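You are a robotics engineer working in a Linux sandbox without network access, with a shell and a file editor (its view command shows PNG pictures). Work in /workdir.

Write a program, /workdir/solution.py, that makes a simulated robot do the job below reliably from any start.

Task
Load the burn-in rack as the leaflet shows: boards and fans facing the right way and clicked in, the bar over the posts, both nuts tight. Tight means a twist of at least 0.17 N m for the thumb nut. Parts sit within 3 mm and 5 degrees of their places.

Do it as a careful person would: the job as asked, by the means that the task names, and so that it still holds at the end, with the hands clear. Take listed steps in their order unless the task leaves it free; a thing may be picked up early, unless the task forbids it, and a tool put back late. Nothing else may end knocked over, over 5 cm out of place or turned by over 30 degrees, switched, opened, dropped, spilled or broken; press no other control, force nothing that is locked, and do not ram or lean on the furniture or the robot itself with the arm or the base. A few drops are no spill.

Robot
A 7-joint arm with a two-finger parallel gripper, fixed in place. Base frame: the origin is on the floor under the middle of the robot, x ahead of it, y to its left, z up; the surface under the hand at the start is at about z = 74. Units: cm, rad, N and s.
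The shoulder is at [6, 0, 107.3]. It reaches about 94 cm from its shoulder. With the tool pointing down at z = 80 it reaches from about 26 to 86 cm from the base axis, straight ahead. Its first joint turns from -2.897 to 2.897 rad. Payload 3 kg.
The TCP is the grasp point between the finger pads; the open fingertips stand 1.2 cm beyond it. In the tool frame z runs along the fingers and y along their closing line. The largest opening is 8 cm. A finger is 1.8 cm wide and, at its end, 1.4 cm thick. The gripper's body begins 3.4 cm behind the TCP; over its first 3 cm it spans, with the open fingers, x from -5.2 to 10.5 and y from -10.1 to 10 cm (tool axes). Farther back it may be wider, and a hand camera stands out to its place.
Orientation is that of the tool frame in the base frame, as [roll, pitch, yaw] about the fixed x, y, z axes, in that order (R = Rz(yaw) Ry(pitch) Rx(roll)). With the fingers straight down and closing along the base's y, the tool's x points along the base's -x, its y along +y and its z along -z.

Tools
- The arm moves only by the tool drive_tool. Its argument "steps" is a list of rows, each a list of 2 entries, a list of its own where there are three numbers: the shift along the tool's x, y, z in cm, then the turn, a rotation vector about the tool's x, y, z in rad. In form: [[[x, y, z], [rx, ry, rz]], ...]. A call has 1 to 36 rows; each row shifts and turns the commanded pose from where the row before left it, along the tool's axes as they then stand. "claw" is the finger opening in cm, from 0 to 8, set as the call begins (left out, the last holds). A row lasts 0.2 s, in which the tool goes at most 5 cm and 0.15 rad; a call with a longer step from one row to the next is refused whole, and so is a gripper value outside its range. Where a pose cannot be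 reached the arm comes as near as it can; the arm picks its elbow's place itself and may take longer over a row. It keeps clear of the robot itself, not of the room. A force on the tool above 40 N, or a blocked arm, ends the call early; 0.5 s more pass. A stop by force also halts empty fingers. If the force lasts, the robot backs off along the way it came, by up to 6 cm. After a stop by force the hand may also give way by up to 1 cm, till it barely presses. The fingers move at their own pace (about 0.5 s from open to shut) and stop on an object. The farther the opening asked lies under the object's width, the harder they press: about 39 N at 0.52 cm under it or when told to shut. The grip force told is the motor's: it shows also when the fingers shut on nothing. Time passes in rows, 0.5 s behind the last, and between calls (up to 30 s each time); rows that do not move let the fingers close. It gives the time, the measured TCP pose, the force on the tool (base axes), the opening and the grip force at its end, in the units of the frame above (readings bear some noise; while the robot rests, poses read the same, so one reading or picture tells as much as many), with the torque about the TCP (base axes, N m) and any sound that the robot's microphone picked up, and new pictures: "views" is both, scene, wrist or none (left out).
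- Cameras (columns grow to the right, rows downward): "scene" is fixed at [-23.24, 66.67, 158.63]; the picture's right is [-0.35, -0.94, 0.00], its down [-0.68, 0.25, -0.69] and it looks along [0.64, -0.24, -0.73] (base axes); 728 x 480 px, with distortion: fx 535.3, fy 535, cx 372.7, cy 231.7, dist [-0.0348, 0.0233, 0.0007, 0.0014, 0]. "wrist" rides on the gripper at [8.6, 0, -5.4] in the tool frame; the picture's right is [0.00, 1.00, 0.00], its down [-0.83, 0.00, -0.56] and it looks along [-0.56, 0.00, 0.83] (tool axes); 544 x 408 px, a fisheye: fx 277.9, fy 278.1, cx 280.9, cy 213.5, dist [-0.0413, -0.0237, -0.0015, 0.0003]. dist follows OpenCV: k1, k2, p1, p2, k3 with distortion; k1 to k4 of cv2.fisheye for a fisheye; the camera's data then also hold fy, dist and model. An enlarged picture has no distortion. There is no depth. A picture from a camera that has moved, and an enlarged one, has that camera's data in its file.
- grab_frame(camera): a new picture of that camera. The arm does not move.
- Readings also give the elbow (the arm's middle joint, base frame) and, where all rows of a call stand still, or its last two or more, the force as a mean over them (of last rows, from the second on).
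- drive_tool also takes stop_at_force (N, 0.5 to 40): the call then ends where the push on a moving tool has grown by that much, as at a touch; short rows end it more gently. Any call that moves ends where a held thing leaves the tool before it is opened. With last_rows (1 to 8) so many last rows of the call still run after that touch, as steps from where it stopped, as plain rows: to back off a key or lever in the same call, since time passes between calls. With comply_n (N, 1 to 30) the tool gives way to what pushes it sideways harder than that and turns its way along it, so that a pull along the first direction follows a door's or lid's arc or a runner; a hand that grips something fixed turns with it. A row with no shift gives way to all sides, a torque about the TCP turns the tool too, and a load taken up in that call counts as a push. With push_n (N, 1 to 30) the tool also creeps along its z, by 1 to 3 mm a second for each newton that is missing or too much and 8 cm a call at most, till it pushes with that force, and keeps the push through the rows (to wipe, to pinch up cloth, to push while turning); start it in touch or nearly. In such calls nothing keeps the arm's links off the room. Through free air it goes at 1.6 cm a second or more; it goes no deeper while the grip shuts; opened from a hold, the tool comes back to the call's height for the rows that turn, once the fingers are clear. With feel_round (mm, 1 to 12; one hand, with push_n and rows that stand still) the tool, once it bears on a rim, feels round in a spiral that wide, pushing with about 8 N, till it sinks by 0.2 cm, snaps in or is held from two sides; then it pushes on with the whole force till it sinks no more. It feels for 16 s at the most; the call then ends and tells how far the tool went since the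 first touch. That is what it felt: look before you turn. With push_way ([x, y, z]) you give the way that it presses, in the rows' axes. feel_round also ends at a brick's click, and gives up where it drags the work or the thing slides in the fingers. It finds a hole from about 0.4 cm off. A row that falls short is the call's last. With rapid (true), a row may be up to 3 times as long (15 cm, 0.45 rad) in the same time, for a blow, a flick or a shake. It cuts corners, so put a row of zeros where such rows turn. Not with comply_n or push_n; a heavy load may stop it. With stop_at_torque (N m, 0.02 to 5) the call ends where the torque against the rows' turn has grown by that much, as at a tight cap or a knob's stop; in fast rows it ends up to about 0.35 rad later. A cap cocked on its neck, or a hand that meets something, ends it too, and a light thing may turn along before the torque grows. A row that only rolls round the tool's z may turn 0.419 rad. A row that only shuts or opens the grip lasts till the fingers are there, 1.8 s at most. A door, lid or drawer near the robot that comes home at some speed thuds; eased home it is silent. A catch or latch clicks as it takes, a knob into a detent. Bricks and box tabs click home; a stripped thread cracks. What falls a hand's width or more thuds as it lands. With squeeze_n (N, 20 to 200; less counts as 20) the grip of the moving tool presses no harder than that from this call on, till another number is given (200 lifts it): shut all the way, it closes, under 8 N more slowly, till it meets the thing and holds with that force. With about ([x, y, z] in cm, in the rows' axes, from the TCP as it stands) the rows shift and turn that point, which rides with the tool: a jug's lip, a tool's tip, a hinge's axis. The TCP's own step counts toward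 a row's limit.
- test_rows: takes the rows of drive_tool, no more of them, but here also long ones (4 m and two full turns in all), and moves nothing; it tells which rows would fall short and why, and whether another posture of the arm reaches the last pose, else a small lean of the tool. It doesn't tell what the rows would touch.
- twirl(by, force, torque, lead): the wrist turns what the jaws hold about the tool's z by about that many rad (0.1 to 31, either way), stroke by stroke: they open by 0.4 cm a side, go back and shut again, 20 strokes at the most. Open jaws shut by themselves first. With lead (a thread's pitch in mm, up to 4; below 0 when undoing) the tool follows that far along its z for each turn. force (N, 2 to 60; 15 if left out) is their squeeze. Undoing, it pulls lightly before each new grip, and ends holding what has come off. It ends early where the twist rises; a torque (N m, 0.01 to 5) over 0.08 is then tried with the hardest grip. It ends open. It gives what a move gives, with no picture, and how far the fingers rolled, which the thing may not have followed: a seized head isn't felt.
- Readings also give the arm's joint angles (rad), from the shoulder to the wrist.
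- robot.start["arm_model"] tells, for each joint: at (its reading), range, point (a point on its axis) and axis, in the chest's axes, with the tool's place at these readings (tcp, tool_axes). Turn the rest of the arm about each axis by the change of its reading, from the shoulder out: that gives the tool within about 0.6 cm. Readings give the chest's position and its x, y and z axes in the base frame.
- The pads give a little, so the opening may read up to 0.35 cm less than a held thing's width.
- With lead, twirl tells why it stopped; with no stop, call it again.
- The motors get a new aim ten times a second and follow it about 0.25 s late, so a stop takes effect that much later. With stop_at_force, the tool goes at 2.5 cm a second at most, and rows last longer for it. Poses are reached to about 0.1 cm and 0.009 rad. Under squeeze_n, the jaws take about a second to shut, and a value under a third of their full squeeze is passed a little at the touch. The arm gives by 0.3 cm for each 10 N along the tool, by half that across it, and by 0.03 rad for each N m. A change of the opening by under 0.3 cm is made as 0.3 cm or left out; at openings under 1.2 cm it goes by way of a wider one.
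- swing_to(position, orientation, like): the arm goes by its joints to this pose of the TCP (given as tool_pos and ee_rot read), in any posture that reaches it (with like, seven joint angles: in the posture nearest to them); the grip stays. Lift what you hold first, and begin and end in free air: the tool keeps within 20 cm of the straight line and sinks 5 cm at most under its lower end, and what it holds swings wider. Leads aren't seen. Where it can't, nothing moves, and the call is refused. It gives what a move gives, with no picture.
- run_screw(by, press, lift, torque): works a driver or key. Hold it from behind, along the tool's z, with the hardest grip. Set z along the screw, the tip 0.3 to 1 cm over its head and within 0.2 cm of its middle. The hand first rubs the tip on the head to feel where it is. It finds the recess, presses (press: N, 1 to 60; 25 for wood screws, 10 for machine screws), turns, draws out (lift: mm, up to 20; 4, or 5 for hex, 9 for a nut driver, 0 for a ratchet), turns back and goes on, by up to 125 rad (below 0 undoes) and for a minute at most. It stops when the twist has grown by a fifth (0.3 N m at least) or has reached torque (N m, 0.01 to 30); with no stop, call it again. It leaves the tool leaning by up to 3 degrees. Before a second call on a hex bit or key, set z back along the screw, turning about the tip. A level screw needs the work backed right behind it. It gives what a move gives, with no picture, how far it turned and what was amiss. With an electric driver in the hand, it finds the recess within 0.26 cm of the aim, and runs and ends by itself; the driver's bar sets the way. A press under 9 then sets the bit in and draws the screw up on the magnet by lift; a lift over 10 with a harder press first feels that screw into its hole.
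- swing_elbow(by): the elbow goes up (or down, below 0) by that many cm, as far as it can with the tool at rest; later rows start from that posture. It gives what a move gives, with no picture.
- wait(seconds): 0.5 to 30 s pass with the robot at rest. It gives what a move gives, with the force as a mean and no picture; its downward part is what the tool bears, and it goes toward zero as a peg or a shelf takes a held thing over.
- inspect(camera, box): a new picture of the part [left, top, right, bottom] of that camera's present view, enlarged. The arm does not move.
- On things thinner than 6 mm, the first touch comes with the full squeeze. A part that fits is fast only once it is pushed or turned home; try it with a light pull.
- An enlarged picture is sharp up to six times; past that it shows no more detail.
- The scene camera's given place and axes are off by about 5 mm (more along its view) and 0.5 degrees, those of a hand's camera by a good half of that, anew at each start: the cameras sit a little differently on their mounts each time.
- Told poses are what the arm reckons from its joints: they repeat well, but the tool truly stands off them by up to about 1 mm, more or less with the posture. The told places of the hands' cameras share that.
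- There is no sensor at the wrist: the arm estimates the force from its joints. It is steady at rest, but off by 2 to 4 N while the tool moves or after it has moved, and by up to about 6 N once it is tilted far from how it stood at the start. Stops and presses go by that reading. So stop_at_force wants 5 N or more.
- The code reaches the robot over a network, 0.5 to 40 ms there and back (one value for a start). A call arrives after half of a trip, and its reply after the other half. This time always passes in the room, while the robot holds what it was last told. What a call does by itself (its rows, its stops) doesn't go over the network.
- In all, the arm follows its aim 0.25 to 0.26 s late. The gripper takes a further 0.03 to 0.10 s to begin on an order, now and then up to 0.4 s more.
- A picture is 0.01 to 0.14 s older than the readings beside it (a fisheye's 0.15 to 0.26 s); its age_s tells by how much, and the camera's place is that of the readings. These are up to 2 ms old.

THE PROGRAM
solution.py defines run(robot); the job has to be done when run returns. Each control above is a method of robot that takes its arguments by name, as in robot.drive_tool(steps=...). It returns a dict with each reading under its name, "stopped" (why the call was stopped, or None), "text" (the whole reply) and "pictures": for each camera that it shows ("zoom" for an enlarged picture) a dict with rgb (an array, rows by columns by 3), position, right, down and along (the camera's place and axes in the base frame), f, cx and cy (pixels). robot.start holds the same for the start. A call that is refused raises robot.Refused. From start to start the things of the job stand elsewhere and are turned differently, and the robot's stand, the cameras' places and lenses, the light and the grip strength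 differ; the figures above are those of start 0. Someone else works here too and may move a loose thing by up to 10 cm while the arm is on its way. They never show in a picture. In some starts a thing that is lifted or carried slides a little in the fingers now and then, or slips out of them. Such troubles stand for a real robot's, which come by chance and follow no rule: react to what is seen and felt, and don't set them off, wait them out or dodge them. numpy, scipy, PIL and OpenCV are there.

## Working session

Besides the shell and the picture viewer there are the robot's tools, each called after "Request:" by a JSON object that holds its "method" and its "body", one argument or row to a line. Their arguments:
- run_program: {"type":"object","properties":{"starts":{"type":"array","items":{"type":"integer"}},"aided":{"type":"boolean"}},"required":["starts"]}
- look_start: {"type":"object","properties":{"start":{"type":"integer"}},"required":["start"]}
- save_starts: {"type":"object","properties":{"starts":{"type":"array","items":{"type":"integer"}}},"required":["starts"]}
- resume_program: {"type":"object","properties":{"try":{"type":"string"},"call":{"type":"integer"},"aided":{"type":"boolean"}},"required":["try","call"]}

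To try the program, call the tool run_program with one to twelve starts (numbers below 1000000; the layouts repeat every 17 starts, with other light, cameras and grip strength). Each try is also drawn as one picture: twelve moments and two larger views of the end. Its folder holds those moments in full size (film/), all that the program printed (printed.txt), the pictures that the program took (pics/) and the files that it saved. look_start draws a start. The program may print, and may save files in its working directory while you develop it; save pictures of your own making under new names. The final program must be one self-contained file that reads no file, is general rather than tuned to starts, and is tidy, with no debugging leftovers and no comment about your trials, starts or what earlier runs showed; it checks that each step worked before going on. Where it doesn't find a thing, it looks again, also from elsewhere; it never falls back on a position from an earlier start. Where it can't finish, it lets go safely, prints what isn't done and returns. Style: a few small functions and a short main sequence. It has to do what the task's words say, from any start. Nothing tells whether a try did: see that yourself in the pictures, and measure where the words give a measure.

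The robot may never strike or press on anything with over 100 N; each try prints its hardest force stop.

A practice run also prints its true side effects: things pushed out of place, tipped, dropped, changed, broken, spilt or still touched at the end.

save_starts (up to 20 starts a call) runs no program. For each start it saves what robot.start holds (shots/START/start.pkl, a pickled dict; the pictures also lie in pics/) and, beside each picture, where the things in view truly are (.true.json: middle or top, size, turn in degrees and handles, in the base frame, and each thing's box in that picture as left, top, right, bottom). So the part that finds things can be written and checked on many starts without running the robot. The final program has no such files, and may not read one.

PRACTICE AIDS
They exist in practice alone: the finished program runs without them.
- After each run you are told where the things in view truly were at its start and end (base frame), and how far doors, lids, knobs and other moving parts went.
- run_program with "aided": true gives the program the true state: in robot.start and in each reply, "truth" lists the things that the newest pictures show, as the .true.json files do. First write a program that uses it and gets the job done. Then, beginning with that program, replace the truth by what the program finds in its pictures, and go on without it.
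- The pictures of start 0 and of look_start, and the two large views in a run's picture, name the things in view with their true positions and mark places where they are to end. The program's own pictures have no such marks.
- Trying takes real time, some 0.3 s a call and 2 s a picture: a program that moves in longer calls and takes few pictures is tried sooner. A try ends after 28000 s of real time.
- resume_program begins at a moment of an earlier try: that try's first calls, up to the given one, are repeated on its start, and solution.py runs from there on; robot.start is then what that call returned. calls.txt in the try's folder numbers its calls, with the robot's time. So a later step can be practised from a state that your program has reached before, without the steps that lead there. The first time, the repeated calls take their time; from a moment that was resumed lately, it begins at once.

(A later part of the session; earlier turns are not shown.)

View /workdir/v/a.png

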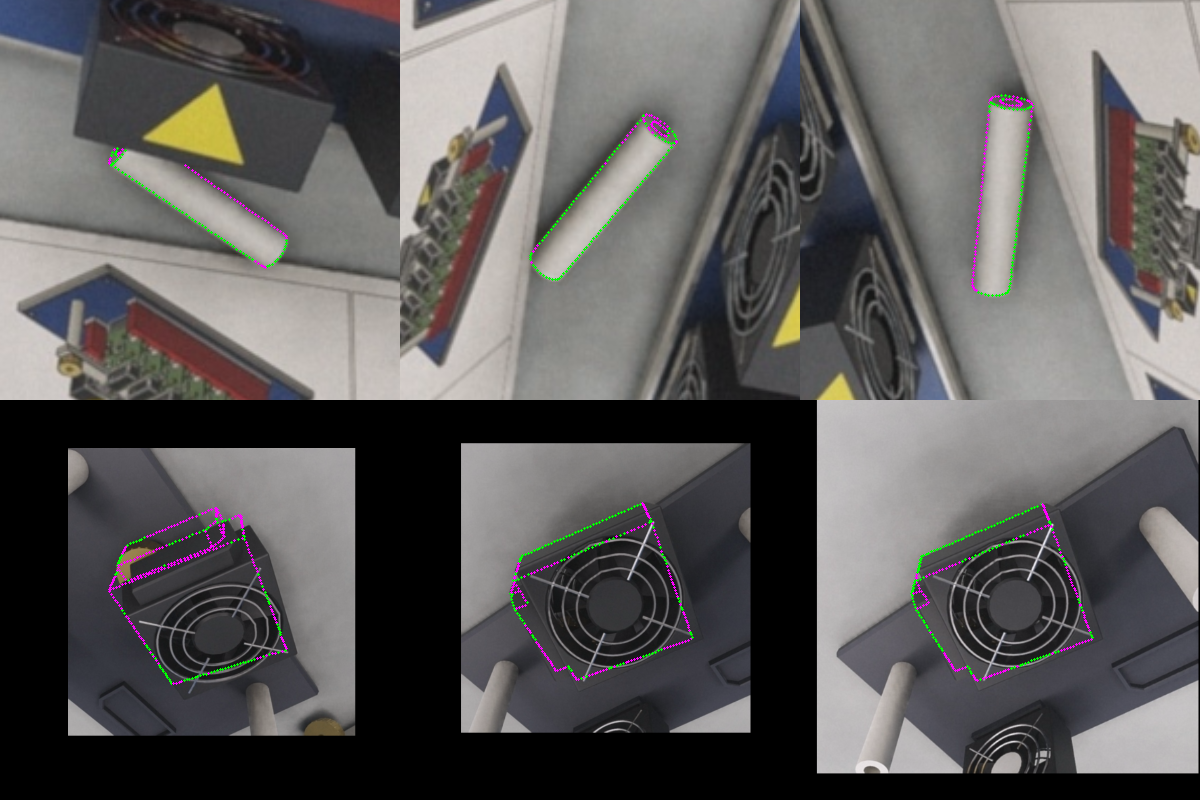

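```bash
cd /workdir; wc -l src/*.py; cat src/a_geom.py src/b_shapes.py src/c_vision.py
```

```text
  164 src/a_geom.py
  139 src/b_shapes.py
  274 src/c_vision.py
  181 src/d_arm.py
  199 src/e_world.py
  281 src/f_cell.py
  181 src/g_grasp.py
  385 src/h_job.py
 1804 total
from collections import Counter, namedtuple
from contextlib import suppress
from functools import cached_property, lru_cache
from itertools import product

import cv2
import numpy as np
from scipy.optimize import least_squares
from scipy.spatial import ConvexHull
from scipy.spatial.transform import Rotation


# ------------------------------------------------------------------ poses (4 x 4 matrices, cm)

def pose(p=(0, 0, 0), turn=(0, 0, 0)):
    T = np.eye(4)
    T[:3, :3] = Rotation.from_rotvec(turn).as_matrix()
    T[:3, 3] = p
    return T


def shift(x=0.0, y=0.0, z=0.0):
    return pose((x, y, z))


def rot(axis, degrees):
    return pose(turn=np.radians(degrees) * np.eye(3)["xyz".index(axis)])


def inv(T):
    out = np.eye(4)
    out[:3, :3] = T[:3, :3].T
    out[:3, 3] = -T[:3, :3].T @ T[:3, 3]
    return out


def apply(T, points):
    return np.asarray(points, float) @ T[:3, :3].T + T[:3, 3]


def rotvec(T):
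    return Rotation.from_matrix(T[:3, :3]).as_rotvec()


def norm(v):
    return np.linalg.norm(v, axis=-1)


def heading(v):
    return np.degrees(np.arctan2(v[1], v[0]))


def tilt(T):
    return np.degrees(np.arccos(np.clip(T[2, 2], -1, 1)))


# ------------------------------------------------------------------ shapes made of convex solids

def prism(outline, z0, z1):
    return np.array([(x, y, z) for z in (z0, z1) for x, y in outline], float)


def box(x0, x1, y0, y1, z0, z1):
    return prism([(x0, y0), (x1, y0), (x1, y1), (x0, y1)], z0, z1)


def rod(x, y, radius, z0, z1, sides=20):
    a = np.arange(sides) * 2 * np.pi / sides
    return prism(np.c_[x + radius * np.cos(a), y + radius * np.sin(a)], z0, z1)


def bevelled(x, y, z0, z1, bevel):
    return np.vstack([box(-x, x, bevel - y, y - bevel, z0 + bevel, z1 - bevel),
                      box(bevel - x, x - bevel, -y, y, z0 + bevel, z1 - bevel),
                      box(bevel - x, x - bevel, bevel - y, y - bevel, z0, z1)])


class Shape:
    """A union of convex solids, each given as (corner points, material)."""

    def __init__(self, solids, spacing=0.3):
        self.solids = solids
        self.corners = np.vstack([points for points, _ in solids])
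        self.low, self.high = self.corners.min(0), self.corners.max(0)
        self.middle = (self.low + self.high) / 2
        self.radius = norm(self.corners - self.middle).max()
        planes, materials, edges, self.first, base = [], [], [], [], 0
        for points, material in solids:
            hull = ConvexHull(points)
            faces = hull.equations[np.unique(hull.equations.round(4) + 0.0, axis=0, return_index=True)[1]]
            self.first.append(len(planes))
            planes += list(faces)
            materials += [material] * len(faces)
            for i, corners in enumerate(hull.simplices):
                for k, j in enumerate(hull.neighbors[i]):
                    if j > i and hull.equations[i, :3] @ hull.equations[j, :3] < 0.9999:
                        edges.append((*(np.delete(corners, k) + base), *hull.equations[i, :3], *hull.equations[j, :3]))
            base += len(points)
        self.planes, self.materials = np.float32(planes), np.array(materials)
        edges = np.array(edges)
        ends = edges[:, :2].astype(int)
        counts = np.ceil(norm(self.corners[ends[:, 1]] - self.corners[ends[:, 0]]) / spacing).astype(int)
        self.ends = np.repeat(ends, counts, 0)
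        self.share = np.concatenate([(np.arange(n) + 0.5) / n for n in counts])[:, None]
        a, b = self.corners[self.ends[:, 0]], self.corners[self.ends[:, 1]]
        self.points, self.tangents = a + self.share * (b - a), (b - a) / norm(b - a)[:, None]
        self.sides = np.repeat(edges[:, 2:], counts, 0).reshape(-1, 2, 3)

    def cast(self, origin, rays):
        """For each ray: how far it runs to the shape (inf if it misses), and the face it meets."""
        slope = np.float32(rays) @ self.planes[:, :3].T
        with np.errstate(divide="ignore", invalid="ignore"):
            t = np.float32(-(self.planes[:, :3] @ origin + self.planes[:, 3])) / slope
        entering = np.where(slope < 0, t, -np.inf)
        enter = np.maximum.reduceat(entering, self.first, 1)
        leave = np.minimum.reduceat(np.where(slope >= 0, t, np.inf), self.first, 1)
        depth = np.where((enter < leave) & (enter > 0), enter, np.inf).min(1)
        return depth, (entering == depth[:, None]).argmax(1)

    @cached_property
    def skin(self):
        """Points strewn over the surface, with their normals and materials."""
        rng, points, faces = np.random.default_rng(0), [], []
        for eye in self.middle + Rotation.random(100, rng).apply((0, 0, 20 * self.radius)):
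            rays = self.middle + self.radius * rng.uniform(-1, 1, (60, 3)) - eye
            depth, face = self.cast(eye, rays)
            hit = np.isfinite(depth)
            points += list(eye + rays[hit] * depth[hit, None])
            faces += list(face[hit])
        some = rng.permutation(len(faces))[:160]
        return np.array(points)[some], self.planes[faces, :3][some], self.materials[faces][some]

    def distance(self, points):
        """A lower bound of each point's distance to the shape; below 0 inside it."""
        heights = np.float32(points) @ self.planes[:, :3].T + self.planes[:, 3]
        return np.maximum.reduceat(heights, self.first, 1).min(1)


class Thing:
    def __init__(self, kind, shape, T):
        self.kind, self.shape, self.T = kind, shape, T

    @property
    def T(self):
        return self._T

    @T.setter
    def T(self, T):
        self._T, self.middle, self.corners = T, apply(T, self.shape.middle), apply(T, self.shape.corners)
        self.low, self.high = self.corners.min(0), self.corners.max(0)

    def at(self, T):
        return Thing(self.kind, self.shape, T)

    def gap(self, other):
        """About how far two things are apart (at most 2); below 0 where they overlap."""
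        least = 2.0
        if np.maximum(self.low - other.high, other.low - self.high).max() < least:
            for a, b in ((self, other), (other, self)):
                points = apply(inv(b.T) @ a.T, a.shape.points)
                points = points[((points > b.shape.low - least) & (points < b.shape.high + least)).all(1)]
                if len(points):
                    least = min(least, b.shape.distance(points).min())
        return least


# ------------------------------------------------------------------ the parts

BENCH, WHITE, GREY, STEEL, BLACK, SLATE, BLUE, RED, GREEN, LIME, BRASS, YELLOW, BORE, OLIVE = range(14)
COLOURS = np.array([(168, 168, 168), (196, 194, 190), (184, 183, 182), (105, 112, 130), (52, 52, 55), (76, 76, 85),
                    (62, 90, 142), (152, 62, 60), (78, 90, 56), (150, 158, 108), (172, 150, 92), (206, 194, 76),
                    (78, 76, 72), (125, 133, 80)])
GLOSS = np.array([0, 0, 0.1, 0.2, 0.12, 0.05, 0, 0, 0.25, 0, 0.2, 0, 0, 0.3], np.float32)

PLATE, POST_TOP, SLOT_FLOOR = 1.36, 10.25, 2.2
POSTS = [(-12.5, 2.1), (12.5, 2.1)]
FAN_POCKETS = [(-4.2, 6.8), (4.2, 6.8)]
SLOTS = [3.0 * (i - 2.5) for i in range(6)]


def keyed(a, b, cut):
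    return np.array([(-a, -b), (a, -b), (a, b - cut), (a - cut, b), (-a, b)])


def fan_pocket(at, z0, z1, material):
    outer, inner = keyed(2.47, 1.27, 0.66) + at, keyed(2.29, 1.09, 0.54) + at
    return [(prism([outer[i - 1], outer[i], inner[i], inner[i - 1]], z0, z1), material) for i in range(5)]


def holder_solids():
    solids = [(bevelled(10, 6.5, 0, 0.8, 0.2), SLATE)]
    for side in (-1, 1):
        solids += [(rod(7.5 * side, -3.5, 0.27, 0.8, 2.3, 8), STEEL)] + fan_pocket((4.8 * side, 3.8), 0.8, 1.3, SLATE)
    return solids


def rack_solids():
    """x runs along the rack, y toward the fans; the origin is on the bench, amid the board slots."""
    solids = [(box(-14.8, 14.8, -4.83, 8.55, 0, 1.15), GREY), (box(-14.6, 14.6, -4.6, 8.38, PLATE - 0.02, PLATE), BLUE)]
    for y in (-3.25, 3.25):
        for rim in ((-9.75, 9.75, y - 0.83, y - 0.69), (-9.75, 9.75, y + 0.69, y + 0.83),
                    (-9.75, -9.6, y - 0.83, y + 0.83), (9.6, 9.75, y - 0.83, y + 0.83)):
            solids.append((box(*rim, 2.06, 2.07), WHITE))
    for x, y in POSTS:
        solids += [(rod(x, y, 0.28, PLATE, POST_TOP - 0.12, 16), STEEL),
                   (rod(x, y, 0.2, POST_TOP - 0.01, POST_TOP, 12), WHITE)]
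    for at in FAN_POCKETS:
        solids += fan_pocket(at, PLATE, 2.07, WHITE)
    for x in SLOTS:
        jaw = ((0.39, PLATE), (0.39, 2.46), (0.09, SLOT_FLOOR), (0.09, PLATE))
        solids += [(np.array([(x + s * a, y, z) for y in (-2.2, 2.2) for a, z in jaw]), BLACK) for s in (-1, 1)]
        solids.append((box(x - 0.09, x + 0.09, -2, 2, PLATE, SLOT_FLOOR), BRASS))
    return solids


def guide_solids():
    """The grooves face +y."""
    solids = [(box(-9.5, 9.5, -0.59, 0.15, 0, 4.2), RED)]
    for i in range(7):
        tooth = [(x, y, z) for y in (0.15, 0.59) for z, half in ((0, 0.11), (3.55, 0.11), (4.2, 0.41))
                 for x in (SLOTS[i - 1] + half if i else -9.5, SLOTS[i] - half if i < 6 else 9.5)]
        solids.append((np.array(tooth), RED))
    return solids


def board_solids():
    """The components face +x; the tab with the connector is on the -y side. Of the capacitors there is one tip."""
    return [(box(-0.08, 0.08, -2.9, 2.9, 0, 5.99), GREEN), (box(-0.08, 0.08, -2.9, 1, 5.99, 9.19), GREEN),
            (box(-0.083, -0.08, -2.9, 2.9, 0, 6), OLIVE), (box(-0.083, -0.08, -2.9, 1, 6, 9.2), OLIVE),
            (box(-0.08, 0.08, 1, 2.9, 5.99, 6), LIME), (box(-0.08, 0.08, -2.9, 1, 9.19, 9.2), LIME),
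            (box(0.08, 1.28, -2.7, 0.8, 7.2, 8.9), BLACK), (box(0.76, 0.77, -1.41, -1.4, 0.9, 0.91), STEEL)]


def fan_solids():
    """The arrow points to -y, where the hub's label is."""
    return [(box(-3, 3, -1.24, 1.24, 0.75, 6.72), BLACK), (prism(keyed(2.2, 1, 0.5), 0, 0.75), BLACK),
            (prism([(0, -1), (1.31, 0.81), (-1.31, 0.81)], 6.72, 6.75), YELLOW),
            (rod(0, 3.8, 1, -1.26, -1.24)[:, [0, 2, 1]], GREY)]


def bar_solids():
    solids = [(box(-13.75, 13.75, -0.8, 0.8, 0, 0.8), GREY), (bevelled(4, 0.6, 4, 5.6, 0.3), SLATE)]
    for x, _ in POSTS:
        solids += [(rod(x, 0, 0.38, -0.003, 0.803, 16), BORE), (rod(np.sign(x) * 3, 0, 0.39, 0.8, 4, 16), GREY)]
    return solids


def leaflet_solids():
    """A leaning sheet with its darkest pictures."""
    lean = shift(y=-9.6, z=0.14) @ rot("x", 63)
    solids = [(box(-21, 21, 0, 29.7, -0.3, 0), WHITE), (box(7.7, 19.9, 1.9, 7.3, 0, 0.01), BLUE),
              (prism([(-18.6, 22.7), (-10.9, 18.9), (-7.9, 21), (-15.5, 24.9)], 0, 0.01), BLUE),
              (prism([(-3, 23), (1, 20.8), (2.3, 22.4), (-1.7, 24.5)], 0, 0.01), RED),
              (prism([(-4.9, 5), (2.7, 1.2), (5.4, 3.3), (3, 6), (-2.7, 8.2)], 0, 0.01), SLATE)]
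    return [(apply(lean, points), material) for points, material in solids]


MAGAZINE_SLOTS = [shift(x=7.83 - 3.3 * i, z=0.8) @ rot("y", 4) for i in range(6)]


def magazine_solids(loaded):
    solids = [(bevelled(10.5, 4.5, 0, 0.8, 0.2), SLATE)]
    for slot in MAGAZINE_SLOTS:
        solids.append((box(-0.35, 0.35, -3.2, 3.2, 0.8, 1.4) + (slot[0, 3], 0, 0), BLACK))
        solids += [(apply(slot, points), material) for points, material in board_solids() if loaded]
    return solids


SHAPES = {
    "rack": Shape(rack_solids()),
    "leaflet": Shape(leaflet_solids(), 0.8),
    "holder": Shape(holder_solids()),
    "magazine": Shape(magazine_solids(False)),
    "full magazine": Shape(magazine_solids(True)),
    "guide": Shape(guide_solids(), 0.2),
    "board": Shape(board_solids(), 0.15),
    "fan": Shape(fan_solids(), 0.15),
    "sleeve": Shape([(rod(0, 0, 0.7, 0, 6.9, 32), WHITE), (rod(0, 0, 0.35, -0.003, 6.903), BORE)], 0.15),
    "bar": Shape(bar_solids(), 0.2),
    "nut": Shape([(rod(0, 0, 1.21, 0.5, 1.5, 32), BRASS), (rod(0, 0, 0.7, 0, 0.5), BRASS),
                  (rod(0, 0, 0.31, -0.003, 1.503), BLACK)], 0.12),
}
WRIST = Shape([(bevelled(7, 7, -7, 7, 3.5), WHITE)], 1)


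@lru_cache(None)
def hand_shape(opening):
    """The gripper in the tool frame: fingers, body, camera, the box behind it and the last link."""
    solids = []
    for side in (-1, 1):
        shank = np.vstack([box(-0.95, 0.95, 0.6, 1.6, -0.6, -0.5), box(-1.05, 1.05, 1.3, 2.65, -3.4, -2.2)])
        solids += [((points + (0, opening / 2, 0)) * (1, side, 1), BLACK)
                   for points in (box(-0.9, 0.9, 0, 1.4, -0.75, 1.2), shank)]
    solids += [(np.vstack([box(-2.1, 2.1, -10.1, 10.1, -3.5, -3.4), box(-3.2, 3.2, -10.5, 10.5, -12, -10)]), WHITE),
               (box(7.3, 11.4, -1.4, 1.4, -8.6, -4.4), BLACK), (box(3, 8, -0.7, 0.7, -11, -6.5), BLACK),
               (box(-5.3, -3, -1.6, 1.6, -10.6, -5.2), BLACK), (rod(0, 0, 6, -28, -12, 10), WHITE)]
    return Shape(solids, 0.5)


@lru_cache(None)
def blind_shape(opening):
    """What the gripper hides from its own camera."""
    return Shape([solid for i, solid in enumerate(hand_shape(opening).solids) if i < 5], 5)


# ------------------------------------------------------------------ fitting shapes to pictures

def tone(rgb):
    """Colours as two hue ratios and a brightness, so that light and shade count little."""
    r, g, b = np.moveaxis(np.log(np.asarray(rgb, np.float32) + 16), -1, 0)
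    return np.stack([1.5 * (r - g), 1.5 * (g - b), (r + g + b) / 3], -1)


TONES = tone(COLOURS)
DISTINCT = ((norm(TONES[:, None] - TONES) / 0.8) ** 2).clip(0.1, 1)


def misfit(rgb):
    """How badly each colour suits each material, whose hue may be paler or stronger than usual."""
    tones = tone(rgb).reshape(-1, 1, 3)
    hue, usual = tones[..., :2], np.float32(TONES[:, :2])
    strength = ((hue * usual).sum(-1) / ((usual ** 2).sum(-1) + 1e-6)).clip(0.45, 1.9)[..., None]
    off_hue = ((hue - strength * usual) ** 2).sum(-1) / (0.1 + 0.08 * norm(usual)) ** 2
    return np.minimum((off_hue + ((tones[..., 2] - TONES[:, 2]) / (0.25 + GLOSS)) ** 2) / 2, 4.0)


class View:
    """An undistorted picture, the pose of its camera, and the hand as far as it stands in the way."""

    def __init__(self, rgb, f, centre, T, blind=()):
        self.rgb, self.f, self.centre, self.T, self.blind = rgb, f, np.array(centre, float), T, list(blind)
        self.size = np.array(rgb.shape[1::-1])

    @cached_property
    def light(self):
        return cv2.GaussianBlur((np.float32(self.rgb) / 255) ** 2.2, (0, 0), 0.8)

    @cached_property
    def misfit(self):
        return misfit(self.rgb)

    @cached_property
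    def small(self):
        return self.scaled(np.zeros(2), 260 / self.size[0], 260 * self.size // self.size[0])

    def scaled(self, corner, k, size):
        soft = cv2.GaussianBlur(self.rgb, (0, 0), max(0.4 / k, 0.3))
        rgb = cv2.warpAffine(soft, np.c_[k * np.eye(2), -k * corner], size)
        return View(rgb, k * self.f, k * (self.centre - corner), self.T, self.blind)

    def crop(self, point, radius, count):
        """A view of count by count pixels of what lies within the radius of the point."""
        half = self.f * radius / max((point - self.T[:3, 3]) @ self.T[:3, 2], radius)
        return self.scaled(self.project(point) - half, count / (2 * half), (count, count))

    @property
    def grid(self):
        return np.mgrid[:self.size[1], :self.size[0]][::-1].reshape(2, -1).T

    def project(self, points):
        local = apply(inv(self.T), points)
        return self.centre + self.f * local[..., :2] / np.maximum(local[..., 2:], 0.5)

    def rays(self, pixels):
        flat = (np.asarray(pixels, float) - self.centre) / self.f
        rays = np.concatenate([flat, np.ones_like(flat[..., :1])], -1) @ self.T[:3, :3].T
        return rays / norm(rays)[..., None]

    def on_level(self, pixels, z):
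        rays = self.rays(pixels)
        return self.T[:3, 3] + rays * ((z - self.T[2, 3]) / np.minimum(rays[..., 2:], -1e-3))

    def shows(self, pixels, margin=3):
        return ((pixels > margin) & (pixels < self.size - 1 - margin)).all(-1)

    def sample(self, pixels):
        pixels = np.float32(pixels)
        return cv2.remap(self.light, pixels[..., 0], pixels[..., 1], cv2.INTER_LINEAR, borderMode=cv2.BORDER_REPLICATE)

    def trace(self, pixels, things):
        """What each pixel would show: the thing's index (-1: none), its depth, face normal and material."""
        rays, eye = self.rays(pixels), self.T[:3, 3]
        index, depth = np.full(len(rays), -1), np.full(len(rays), np.inf)
        normals, materials = np.zeros((len(rays), 3)), np.full(len(rays), BENCH)
        for i, thing in enumerate(things):
            near = np.flatnonzero(norm(np.cross(rays, thing.middle - eye)) < thing.shape.radius)
            if len(near):
                R = thing.T[:3, :3]
                found, face = thing.shape.cast(apply(inv(thing.T), eye), rays[near] @ R)
                nearer = found < depth[near]
                near, face = near[nearer], face[nearer]
                index[near], depth[near] = i, found[nearer]
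                normals[near], materials[near] = thing.shape.planes[face, :3] @ R.T, thing.shape.materials[face]
        return index, depth, normals, materials


class Outline:
    """The edges of a thing that a view should show, and how strongly it shows edges across them."""

    def __init__(self, view, thing, others, reach, most=700):
        shape, eye = thing.shape, view.T[:3, 3]
        facing = np.einsum("nij,nj->ni", shape.sides, apply(inv(thing.T), eye) - shape.points) > 0
        sharp = np.einsum("ni,ni->n", shape.sides[:, 0], shape.sides[:, 1]) < 0.85
        points = apply(thing.T, shape.points)
        pixels = view.project(points)
        along = view.project(points + 0.1 * shape.tangents @ thing.T[:3, :3].T) - pixels
        distance = norm(points - eye)
        keep = np.where(sharp, facing.any(1), facing[:, 0] != facing[:, 1]) & view.shows(pixels)
        keep = np.flatnonzero(keep & (norm(along) > 0.015 * view.f / distance) & ((points - eye) @ view.T[:3, 2] > 1))
        keep = keep[::len(keep) // (3 * most) + 1]
        along = along[keep] / norm(along[keep])[:, None]
        across, things = along[:, ::-1] * (1, -1), [thing] + list(others) + view.blind
        a, b = (view.trace(pixels[keep] + side * across, things) for side in (-0.8, 0.8))
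        contrast, doubt = TONES[b[3]] - TONES[a[3]], 2 * (GLOSS[a[3]] + GLOSS[b[3]])
        contrast[:, 2] -= contrast[:, 2].clip(-doubt, doubt)
        with np.errstate(invalid="ignore"):
            step = ~(abs(a[1] - b[1]) < 0.5)
        visible = (np.minimum(a[1], b[1]) > distance[keep] - np.where(sharp[keep], 0.3, 0.8)) & ((a[0] == 0) | (b[0] == 0))
        visible &= step | (a[3] != b[3]) | (norm(a[2] - b[2]) > 0.55)
        visible &= np.maximum(a[0], b[0]) <= len(others)
        pick = np.flatnonzero(visible)
        pick = pick[np.linspace(0, len(pick) - 1, min(most, len(pick))).astype(int)]
        self.view, self.index = view, keep[pick]
        self.pixels, self.across, contrast = pixels[self.index], across[pick], contrast[pick]
        self.signed = norm(contrast) > 0.45
        self.weight = np.where(self.signed, 1.0, 0.5)
        self.scale = view.f / norm(thing.middle - eye)
        self.half = int(np.ceil(reach * self.scale)) + 5
        if len(pick):
            offsets = np.arange(-self.half - 1, self.half + 2)[None, :, None]
            line = self.pixels[:, None] + offsets * self.across[:, None]
            light = sum(view.sample(line + k * along[pick, None]) for k in (-2.4, -1.2, 0, 1.2, 2.4)) / 5
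            tones = tone(255 * light ** (1 / 2.2))
            self.slope, change = light[:, 2:] - light[:, :-2], tones[:, 2:] - tones[:, :-2]
            expected = np.einsum("nkc,nc->nk", change, contrast / (norm(contrast)[:, None] + 1e-6))
            glare = np.maximum(light[:, 2:], light[:, :-2]).min(2) > 0.62
            self.response = np.where(self.signed[:, None] & ~glare, np.maximum(expected, 0), norm(change))

    def jacobian(self, thing, frame):
        """Pixels across each edge for a unit shift along, or turn about, each axis of the frame."""
        points, axes = apply(thing.T, thing.shape.points[self.index]), frame[:3, :3].T
        moves = [np.broadcast_to(axis, points.shape) for axis in axes]
        moves += [np.cross(axis, points - frame[:3, 3]) for axis in axes]
        here = self.view.project(points)
        return np.stack([((self.view.project(points + 1e-4 * m) - here) * self.across).sum(1) for m in moves], 1) / 1e-4

    def peaks(self, width):
        """Each edge's offset to the best match near it, in pixels, and how clear that match is (0 to 1)."""
        r, rows = self.response[:, 3:-3], np.arange(len(self.response))
        top = (r >= self.response[:, 2:-4]) & (r > self.response[:, 4:-2]) & (r > 0.025)
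        clear = top * r / (r + 0.08)
        k = (clear * np.exp(-0.5 * (np.arange(3 - self.half, self.half - 2) / width) ** 2)).argmax(1)
        near = np.einsum("nkc,nc->nk", self.slope[rows[:, None], k[:, None] + np.arange(7)], self.slope[rows, k + 3])
        j = near[:, 1:6].argmax(1)
        before, at, after = near[rows, j], near[rows, j + 1], near[rows, j + 2]
        fine = 0.5 * (before - after) / np.minimum(before - 2 * at + after, -1e-12)
        return k + j + 1 - self.half + fine.clip(-0.5, 0.5), clear[rows, k]


def moved(T, frame, step):
    return frame @ pose(step[:3], step[3:]) @ inv(frame) @ T


def search_step(outlines, jacobians, spread, rng):
    """The move within about two spreads that lays most edges on edges of the pictures."""
    J, weight = np.vstack(jacobians), np.concatenate([o.weight for o in outlines])
    half = max(o.half for o in outlines)
    clear = np.vstack([np.pad(o.response / (o.response + 0.12), ((0, 0), (half - o.half + 1,) * 2)) for o in outlines])
    rows = np.unique(np.linspace(0, len(J) - 1, 260).astype(int))
    J, weight, clear = np.float32(J[rows]), weight[rows], np.float32(clear[rows])
    best = np.zeros((1, 6))
    for width in (1, 0.4, 0.16, 0.06):
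        blur = max(0.7, 0.25 * width * np.median(norm(J * spread)))
        soft = cv2.GaussianBlur(cv2.dilate(clear, np.ones((1, int(blur) * 2 + 1))), (0, 1), blur)
        steps = np.vstack([best, best[rng.integers(len(best), size=1200)] + rng.normal(size=(1200, 6)) * spread * width])
        columns = np.rint(np.float32(steps) @ J.T + half + 1).astype(int).clip(0, 2 * half + 2)
        merit = soft[np.arange(len(J)), columns] @ weight / weight.sum() - 0.002 * ((steps / spread) ** 2).sum(1)
        best = steps[np.argsort(-merit)[:12]]
    return best[0]


def fit(thing, views, others, spread, axes=None, pivot=None, search=True):
    """Move the thing onto its edges in the views; returns the share of its edges that then match.

    spread: how far it may be off along (cm) and about (degrees) the axes, which pass through the pivot.
    """
    spread = np.r_[spread[:3], np.radians(spread[3:])]
    frame = np.eye(4) if axes is None else axes.copy()
    frame[:3, 3] = thing.middle if pivot is None else pivot
    reach = 2 * (spread[:3].max() + 0.7 * thing.shape.radius * spread[3:].max())
    rng, total, share = np.random.default_rng(0), np.zeros(6), 0.0
    for stage in ([1.0, 0.3] if search else []) + [-3.0, -2.0, -1.5]:
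        outlines = [Outline(v, thing, others, reach * stage if stage > 0 else 0.2) for v in views]
        outlines = [o for o in outlines if len(o.index) > 3]
        if sum(len(o.index) for o in outlines) < 15:
            return 0.0
        jacobians = [o.jacobian(thing, frame) for o in outlines]
        if stage > 0:
            step = search_step(outlines, jacobians, spread * stage, rng)
        else:
            offset, clear = np.hstack([o.peaks(-stage) for o in outlines])
            J, weight = np.vstack(jacobians), np.concatenate([o.weight for o in outlines])
            step = np.zeros(6)
            for _ in range(5):
                w = 0.5 * weight * clear / (1 + ((offset - J @ step) / (-0.4 * stage)) ** 2) ** 2
                step = np.linalg.solve(J.T @ (w[:, None] * J) + np.diag(spread ** -2.0),
                                       J.T @ (w * offset) - total / spread ** 2)
            share = weight @ ((abs(offset - J @ step) < 1.3) & (clear > 0.3)) / weight.sum()
        thing.T, total = moved(thing.T, frame, step), total + step
    return share


# ------------------------------------------------------------------ finding things by their colours

class Evidence:
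    """How much better each material explains each pixel of a view than what is known to be there."""

    def __init__(self, view, known):
        self.view, costs = view, view.misfit
        index, self.depth, _, self.material = view.trace(view.grid, list(known) + view.blind)
        self.seen = (index < len(known)) & view.rgb.reshape(-1, 3).any(1)
        expected = np.minimum(costs[np.arange(len(costs)), self.material], 3.0)
        self.gain = np.float32(((expected[:, None] - costs) / 2).clip(-1, 1) - 0.05) * self.seen[:, None]

    def at(self, points, material):
        """For a grid of points: the material's gain there, and whether the view shows them."""
        pixels = np.float32(self.view.project(points))
        layers = np.float32(np.c_[self.gain[:, material].clip(0), self.seen, self.depth.clip(0, 999)])
        found = cv2.remap(layers.reshape(*self.view.size[::-1], 3), pixels[..., 0], pixels[..., 1], cv2.INTER_NEAREST)
        return found[..., :2] * (found[..., 2:] > norm(points - self.view.T[:3, 3])[..., None] - 1.5)

    def of(self, thing):
        """The gain of the pixels that the thing would cover, less that of a margin round it, and their number."""
        index, depth, _, material = self.view.trace(self.view.grid, [thing])
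        covered = (index == 0) & self.seen & (depth < self.depth + 0.3)
        outline = np.uint8(index == 0).reshape(self.view.size[::-1])
        margin = (cv2.dilate(outline, np.ones((9, 9))) > cv2.dilate(outline, np.ones((3, 3)))).ravel() & self.seen
        mine = material[covered]
        spill = self.gain[margin].clip(0).sum(0) / (margin.sum() + 1)
        weight = DISTINCT[mine, self.material[covered]]
        return weight @ (self.gain[covered, mine] - spill[mine]), weight.sum()

    def support(self, points, normals, materials):
        """The mean gain of each row of surface points, as far as they face the camera and are not hidden."""
        view, rays = self.view, points - self.view.T[:3, 3]
        pixels, distance = np.rint(view.project(points)).astype(int), norm(rays)
        index = view.shows(pixels, 0) * (pixels @ (1, view.size[0]))
        facing = (-(rays * normals).sum(-1) / distance).clip(0)
        return (facing * (index > 0) * (distance < self.depth[index] + 0.3) * self.gain[index, materials]).mean(-1)

    def best_place(self, thing):
        """The short level shift of the thing that gains most, as (gain in square cm, shifted thing)."""
        view, middle = self.view, thing.middle
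        pixels = view.project(thing.corners)
        low, high = np.floor(pixels.min(0)).astype(int) - 3, np.ceil(pixels.max(0)).astype(int) + 3
        patch = np.mgrid[low[1]:high[1] + 1, low[0]:high[0] + 1][::-1]
        index, _, _, material = view.trace(patch.reshape(2, -1).T, [thing])
        material = np.where(index == 0, material, -1).reshape(patch.shape[1:])
        anchor, total = (low + high) // 2, np.zeros(view.size[::-1], np.float32)
        for m in np.unique(material)[1:]:
            gain, mask = self.gain[:, m].reshape(total.shape), np.float32(material == m)
            margin = cv2.dilate(mask, np.ones((7, 7))) * (material < 0)
            for layer, weights in ((gain, mask), (gain.clip(0), -margin * mask.sum() / (margin.sum() + 1))):
                total += cv2.filter2D(layer, -1, weights, anchor=(anchor - low).tolist(), borderType=cv2.BORDER_CONSTANT)
        pixel = norm(middle - view.T[:3, 3]) / view.f
        near = norm(view.grid - anchor) * pixel < 2 + 0.35 * thing.shape.radius
        _, gain, _, best = cv2.minMaxLoc(total, np.uint8(near).reshape(total.shape))
        step = view.on_level(view.project(middle) + best - anchor, middle[2]) - middle
        return gain * pixel ** 2, thing.at(pose(step) @ thing.T)


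def likeness(thing, views, known):
    """How well the thing's colours show where it should stand: 1 at best, below 0 if it isn't there."""
    sums = [Evidence(view.crop(thing.middle, 1.2 * thing.shape.radius, 56), known).of(thing) for view in views
            if view.shows(view.project(thing.middle))]
    gain, count = np.sum(sums + [(0, 5)], 0)
    return gain / count
```

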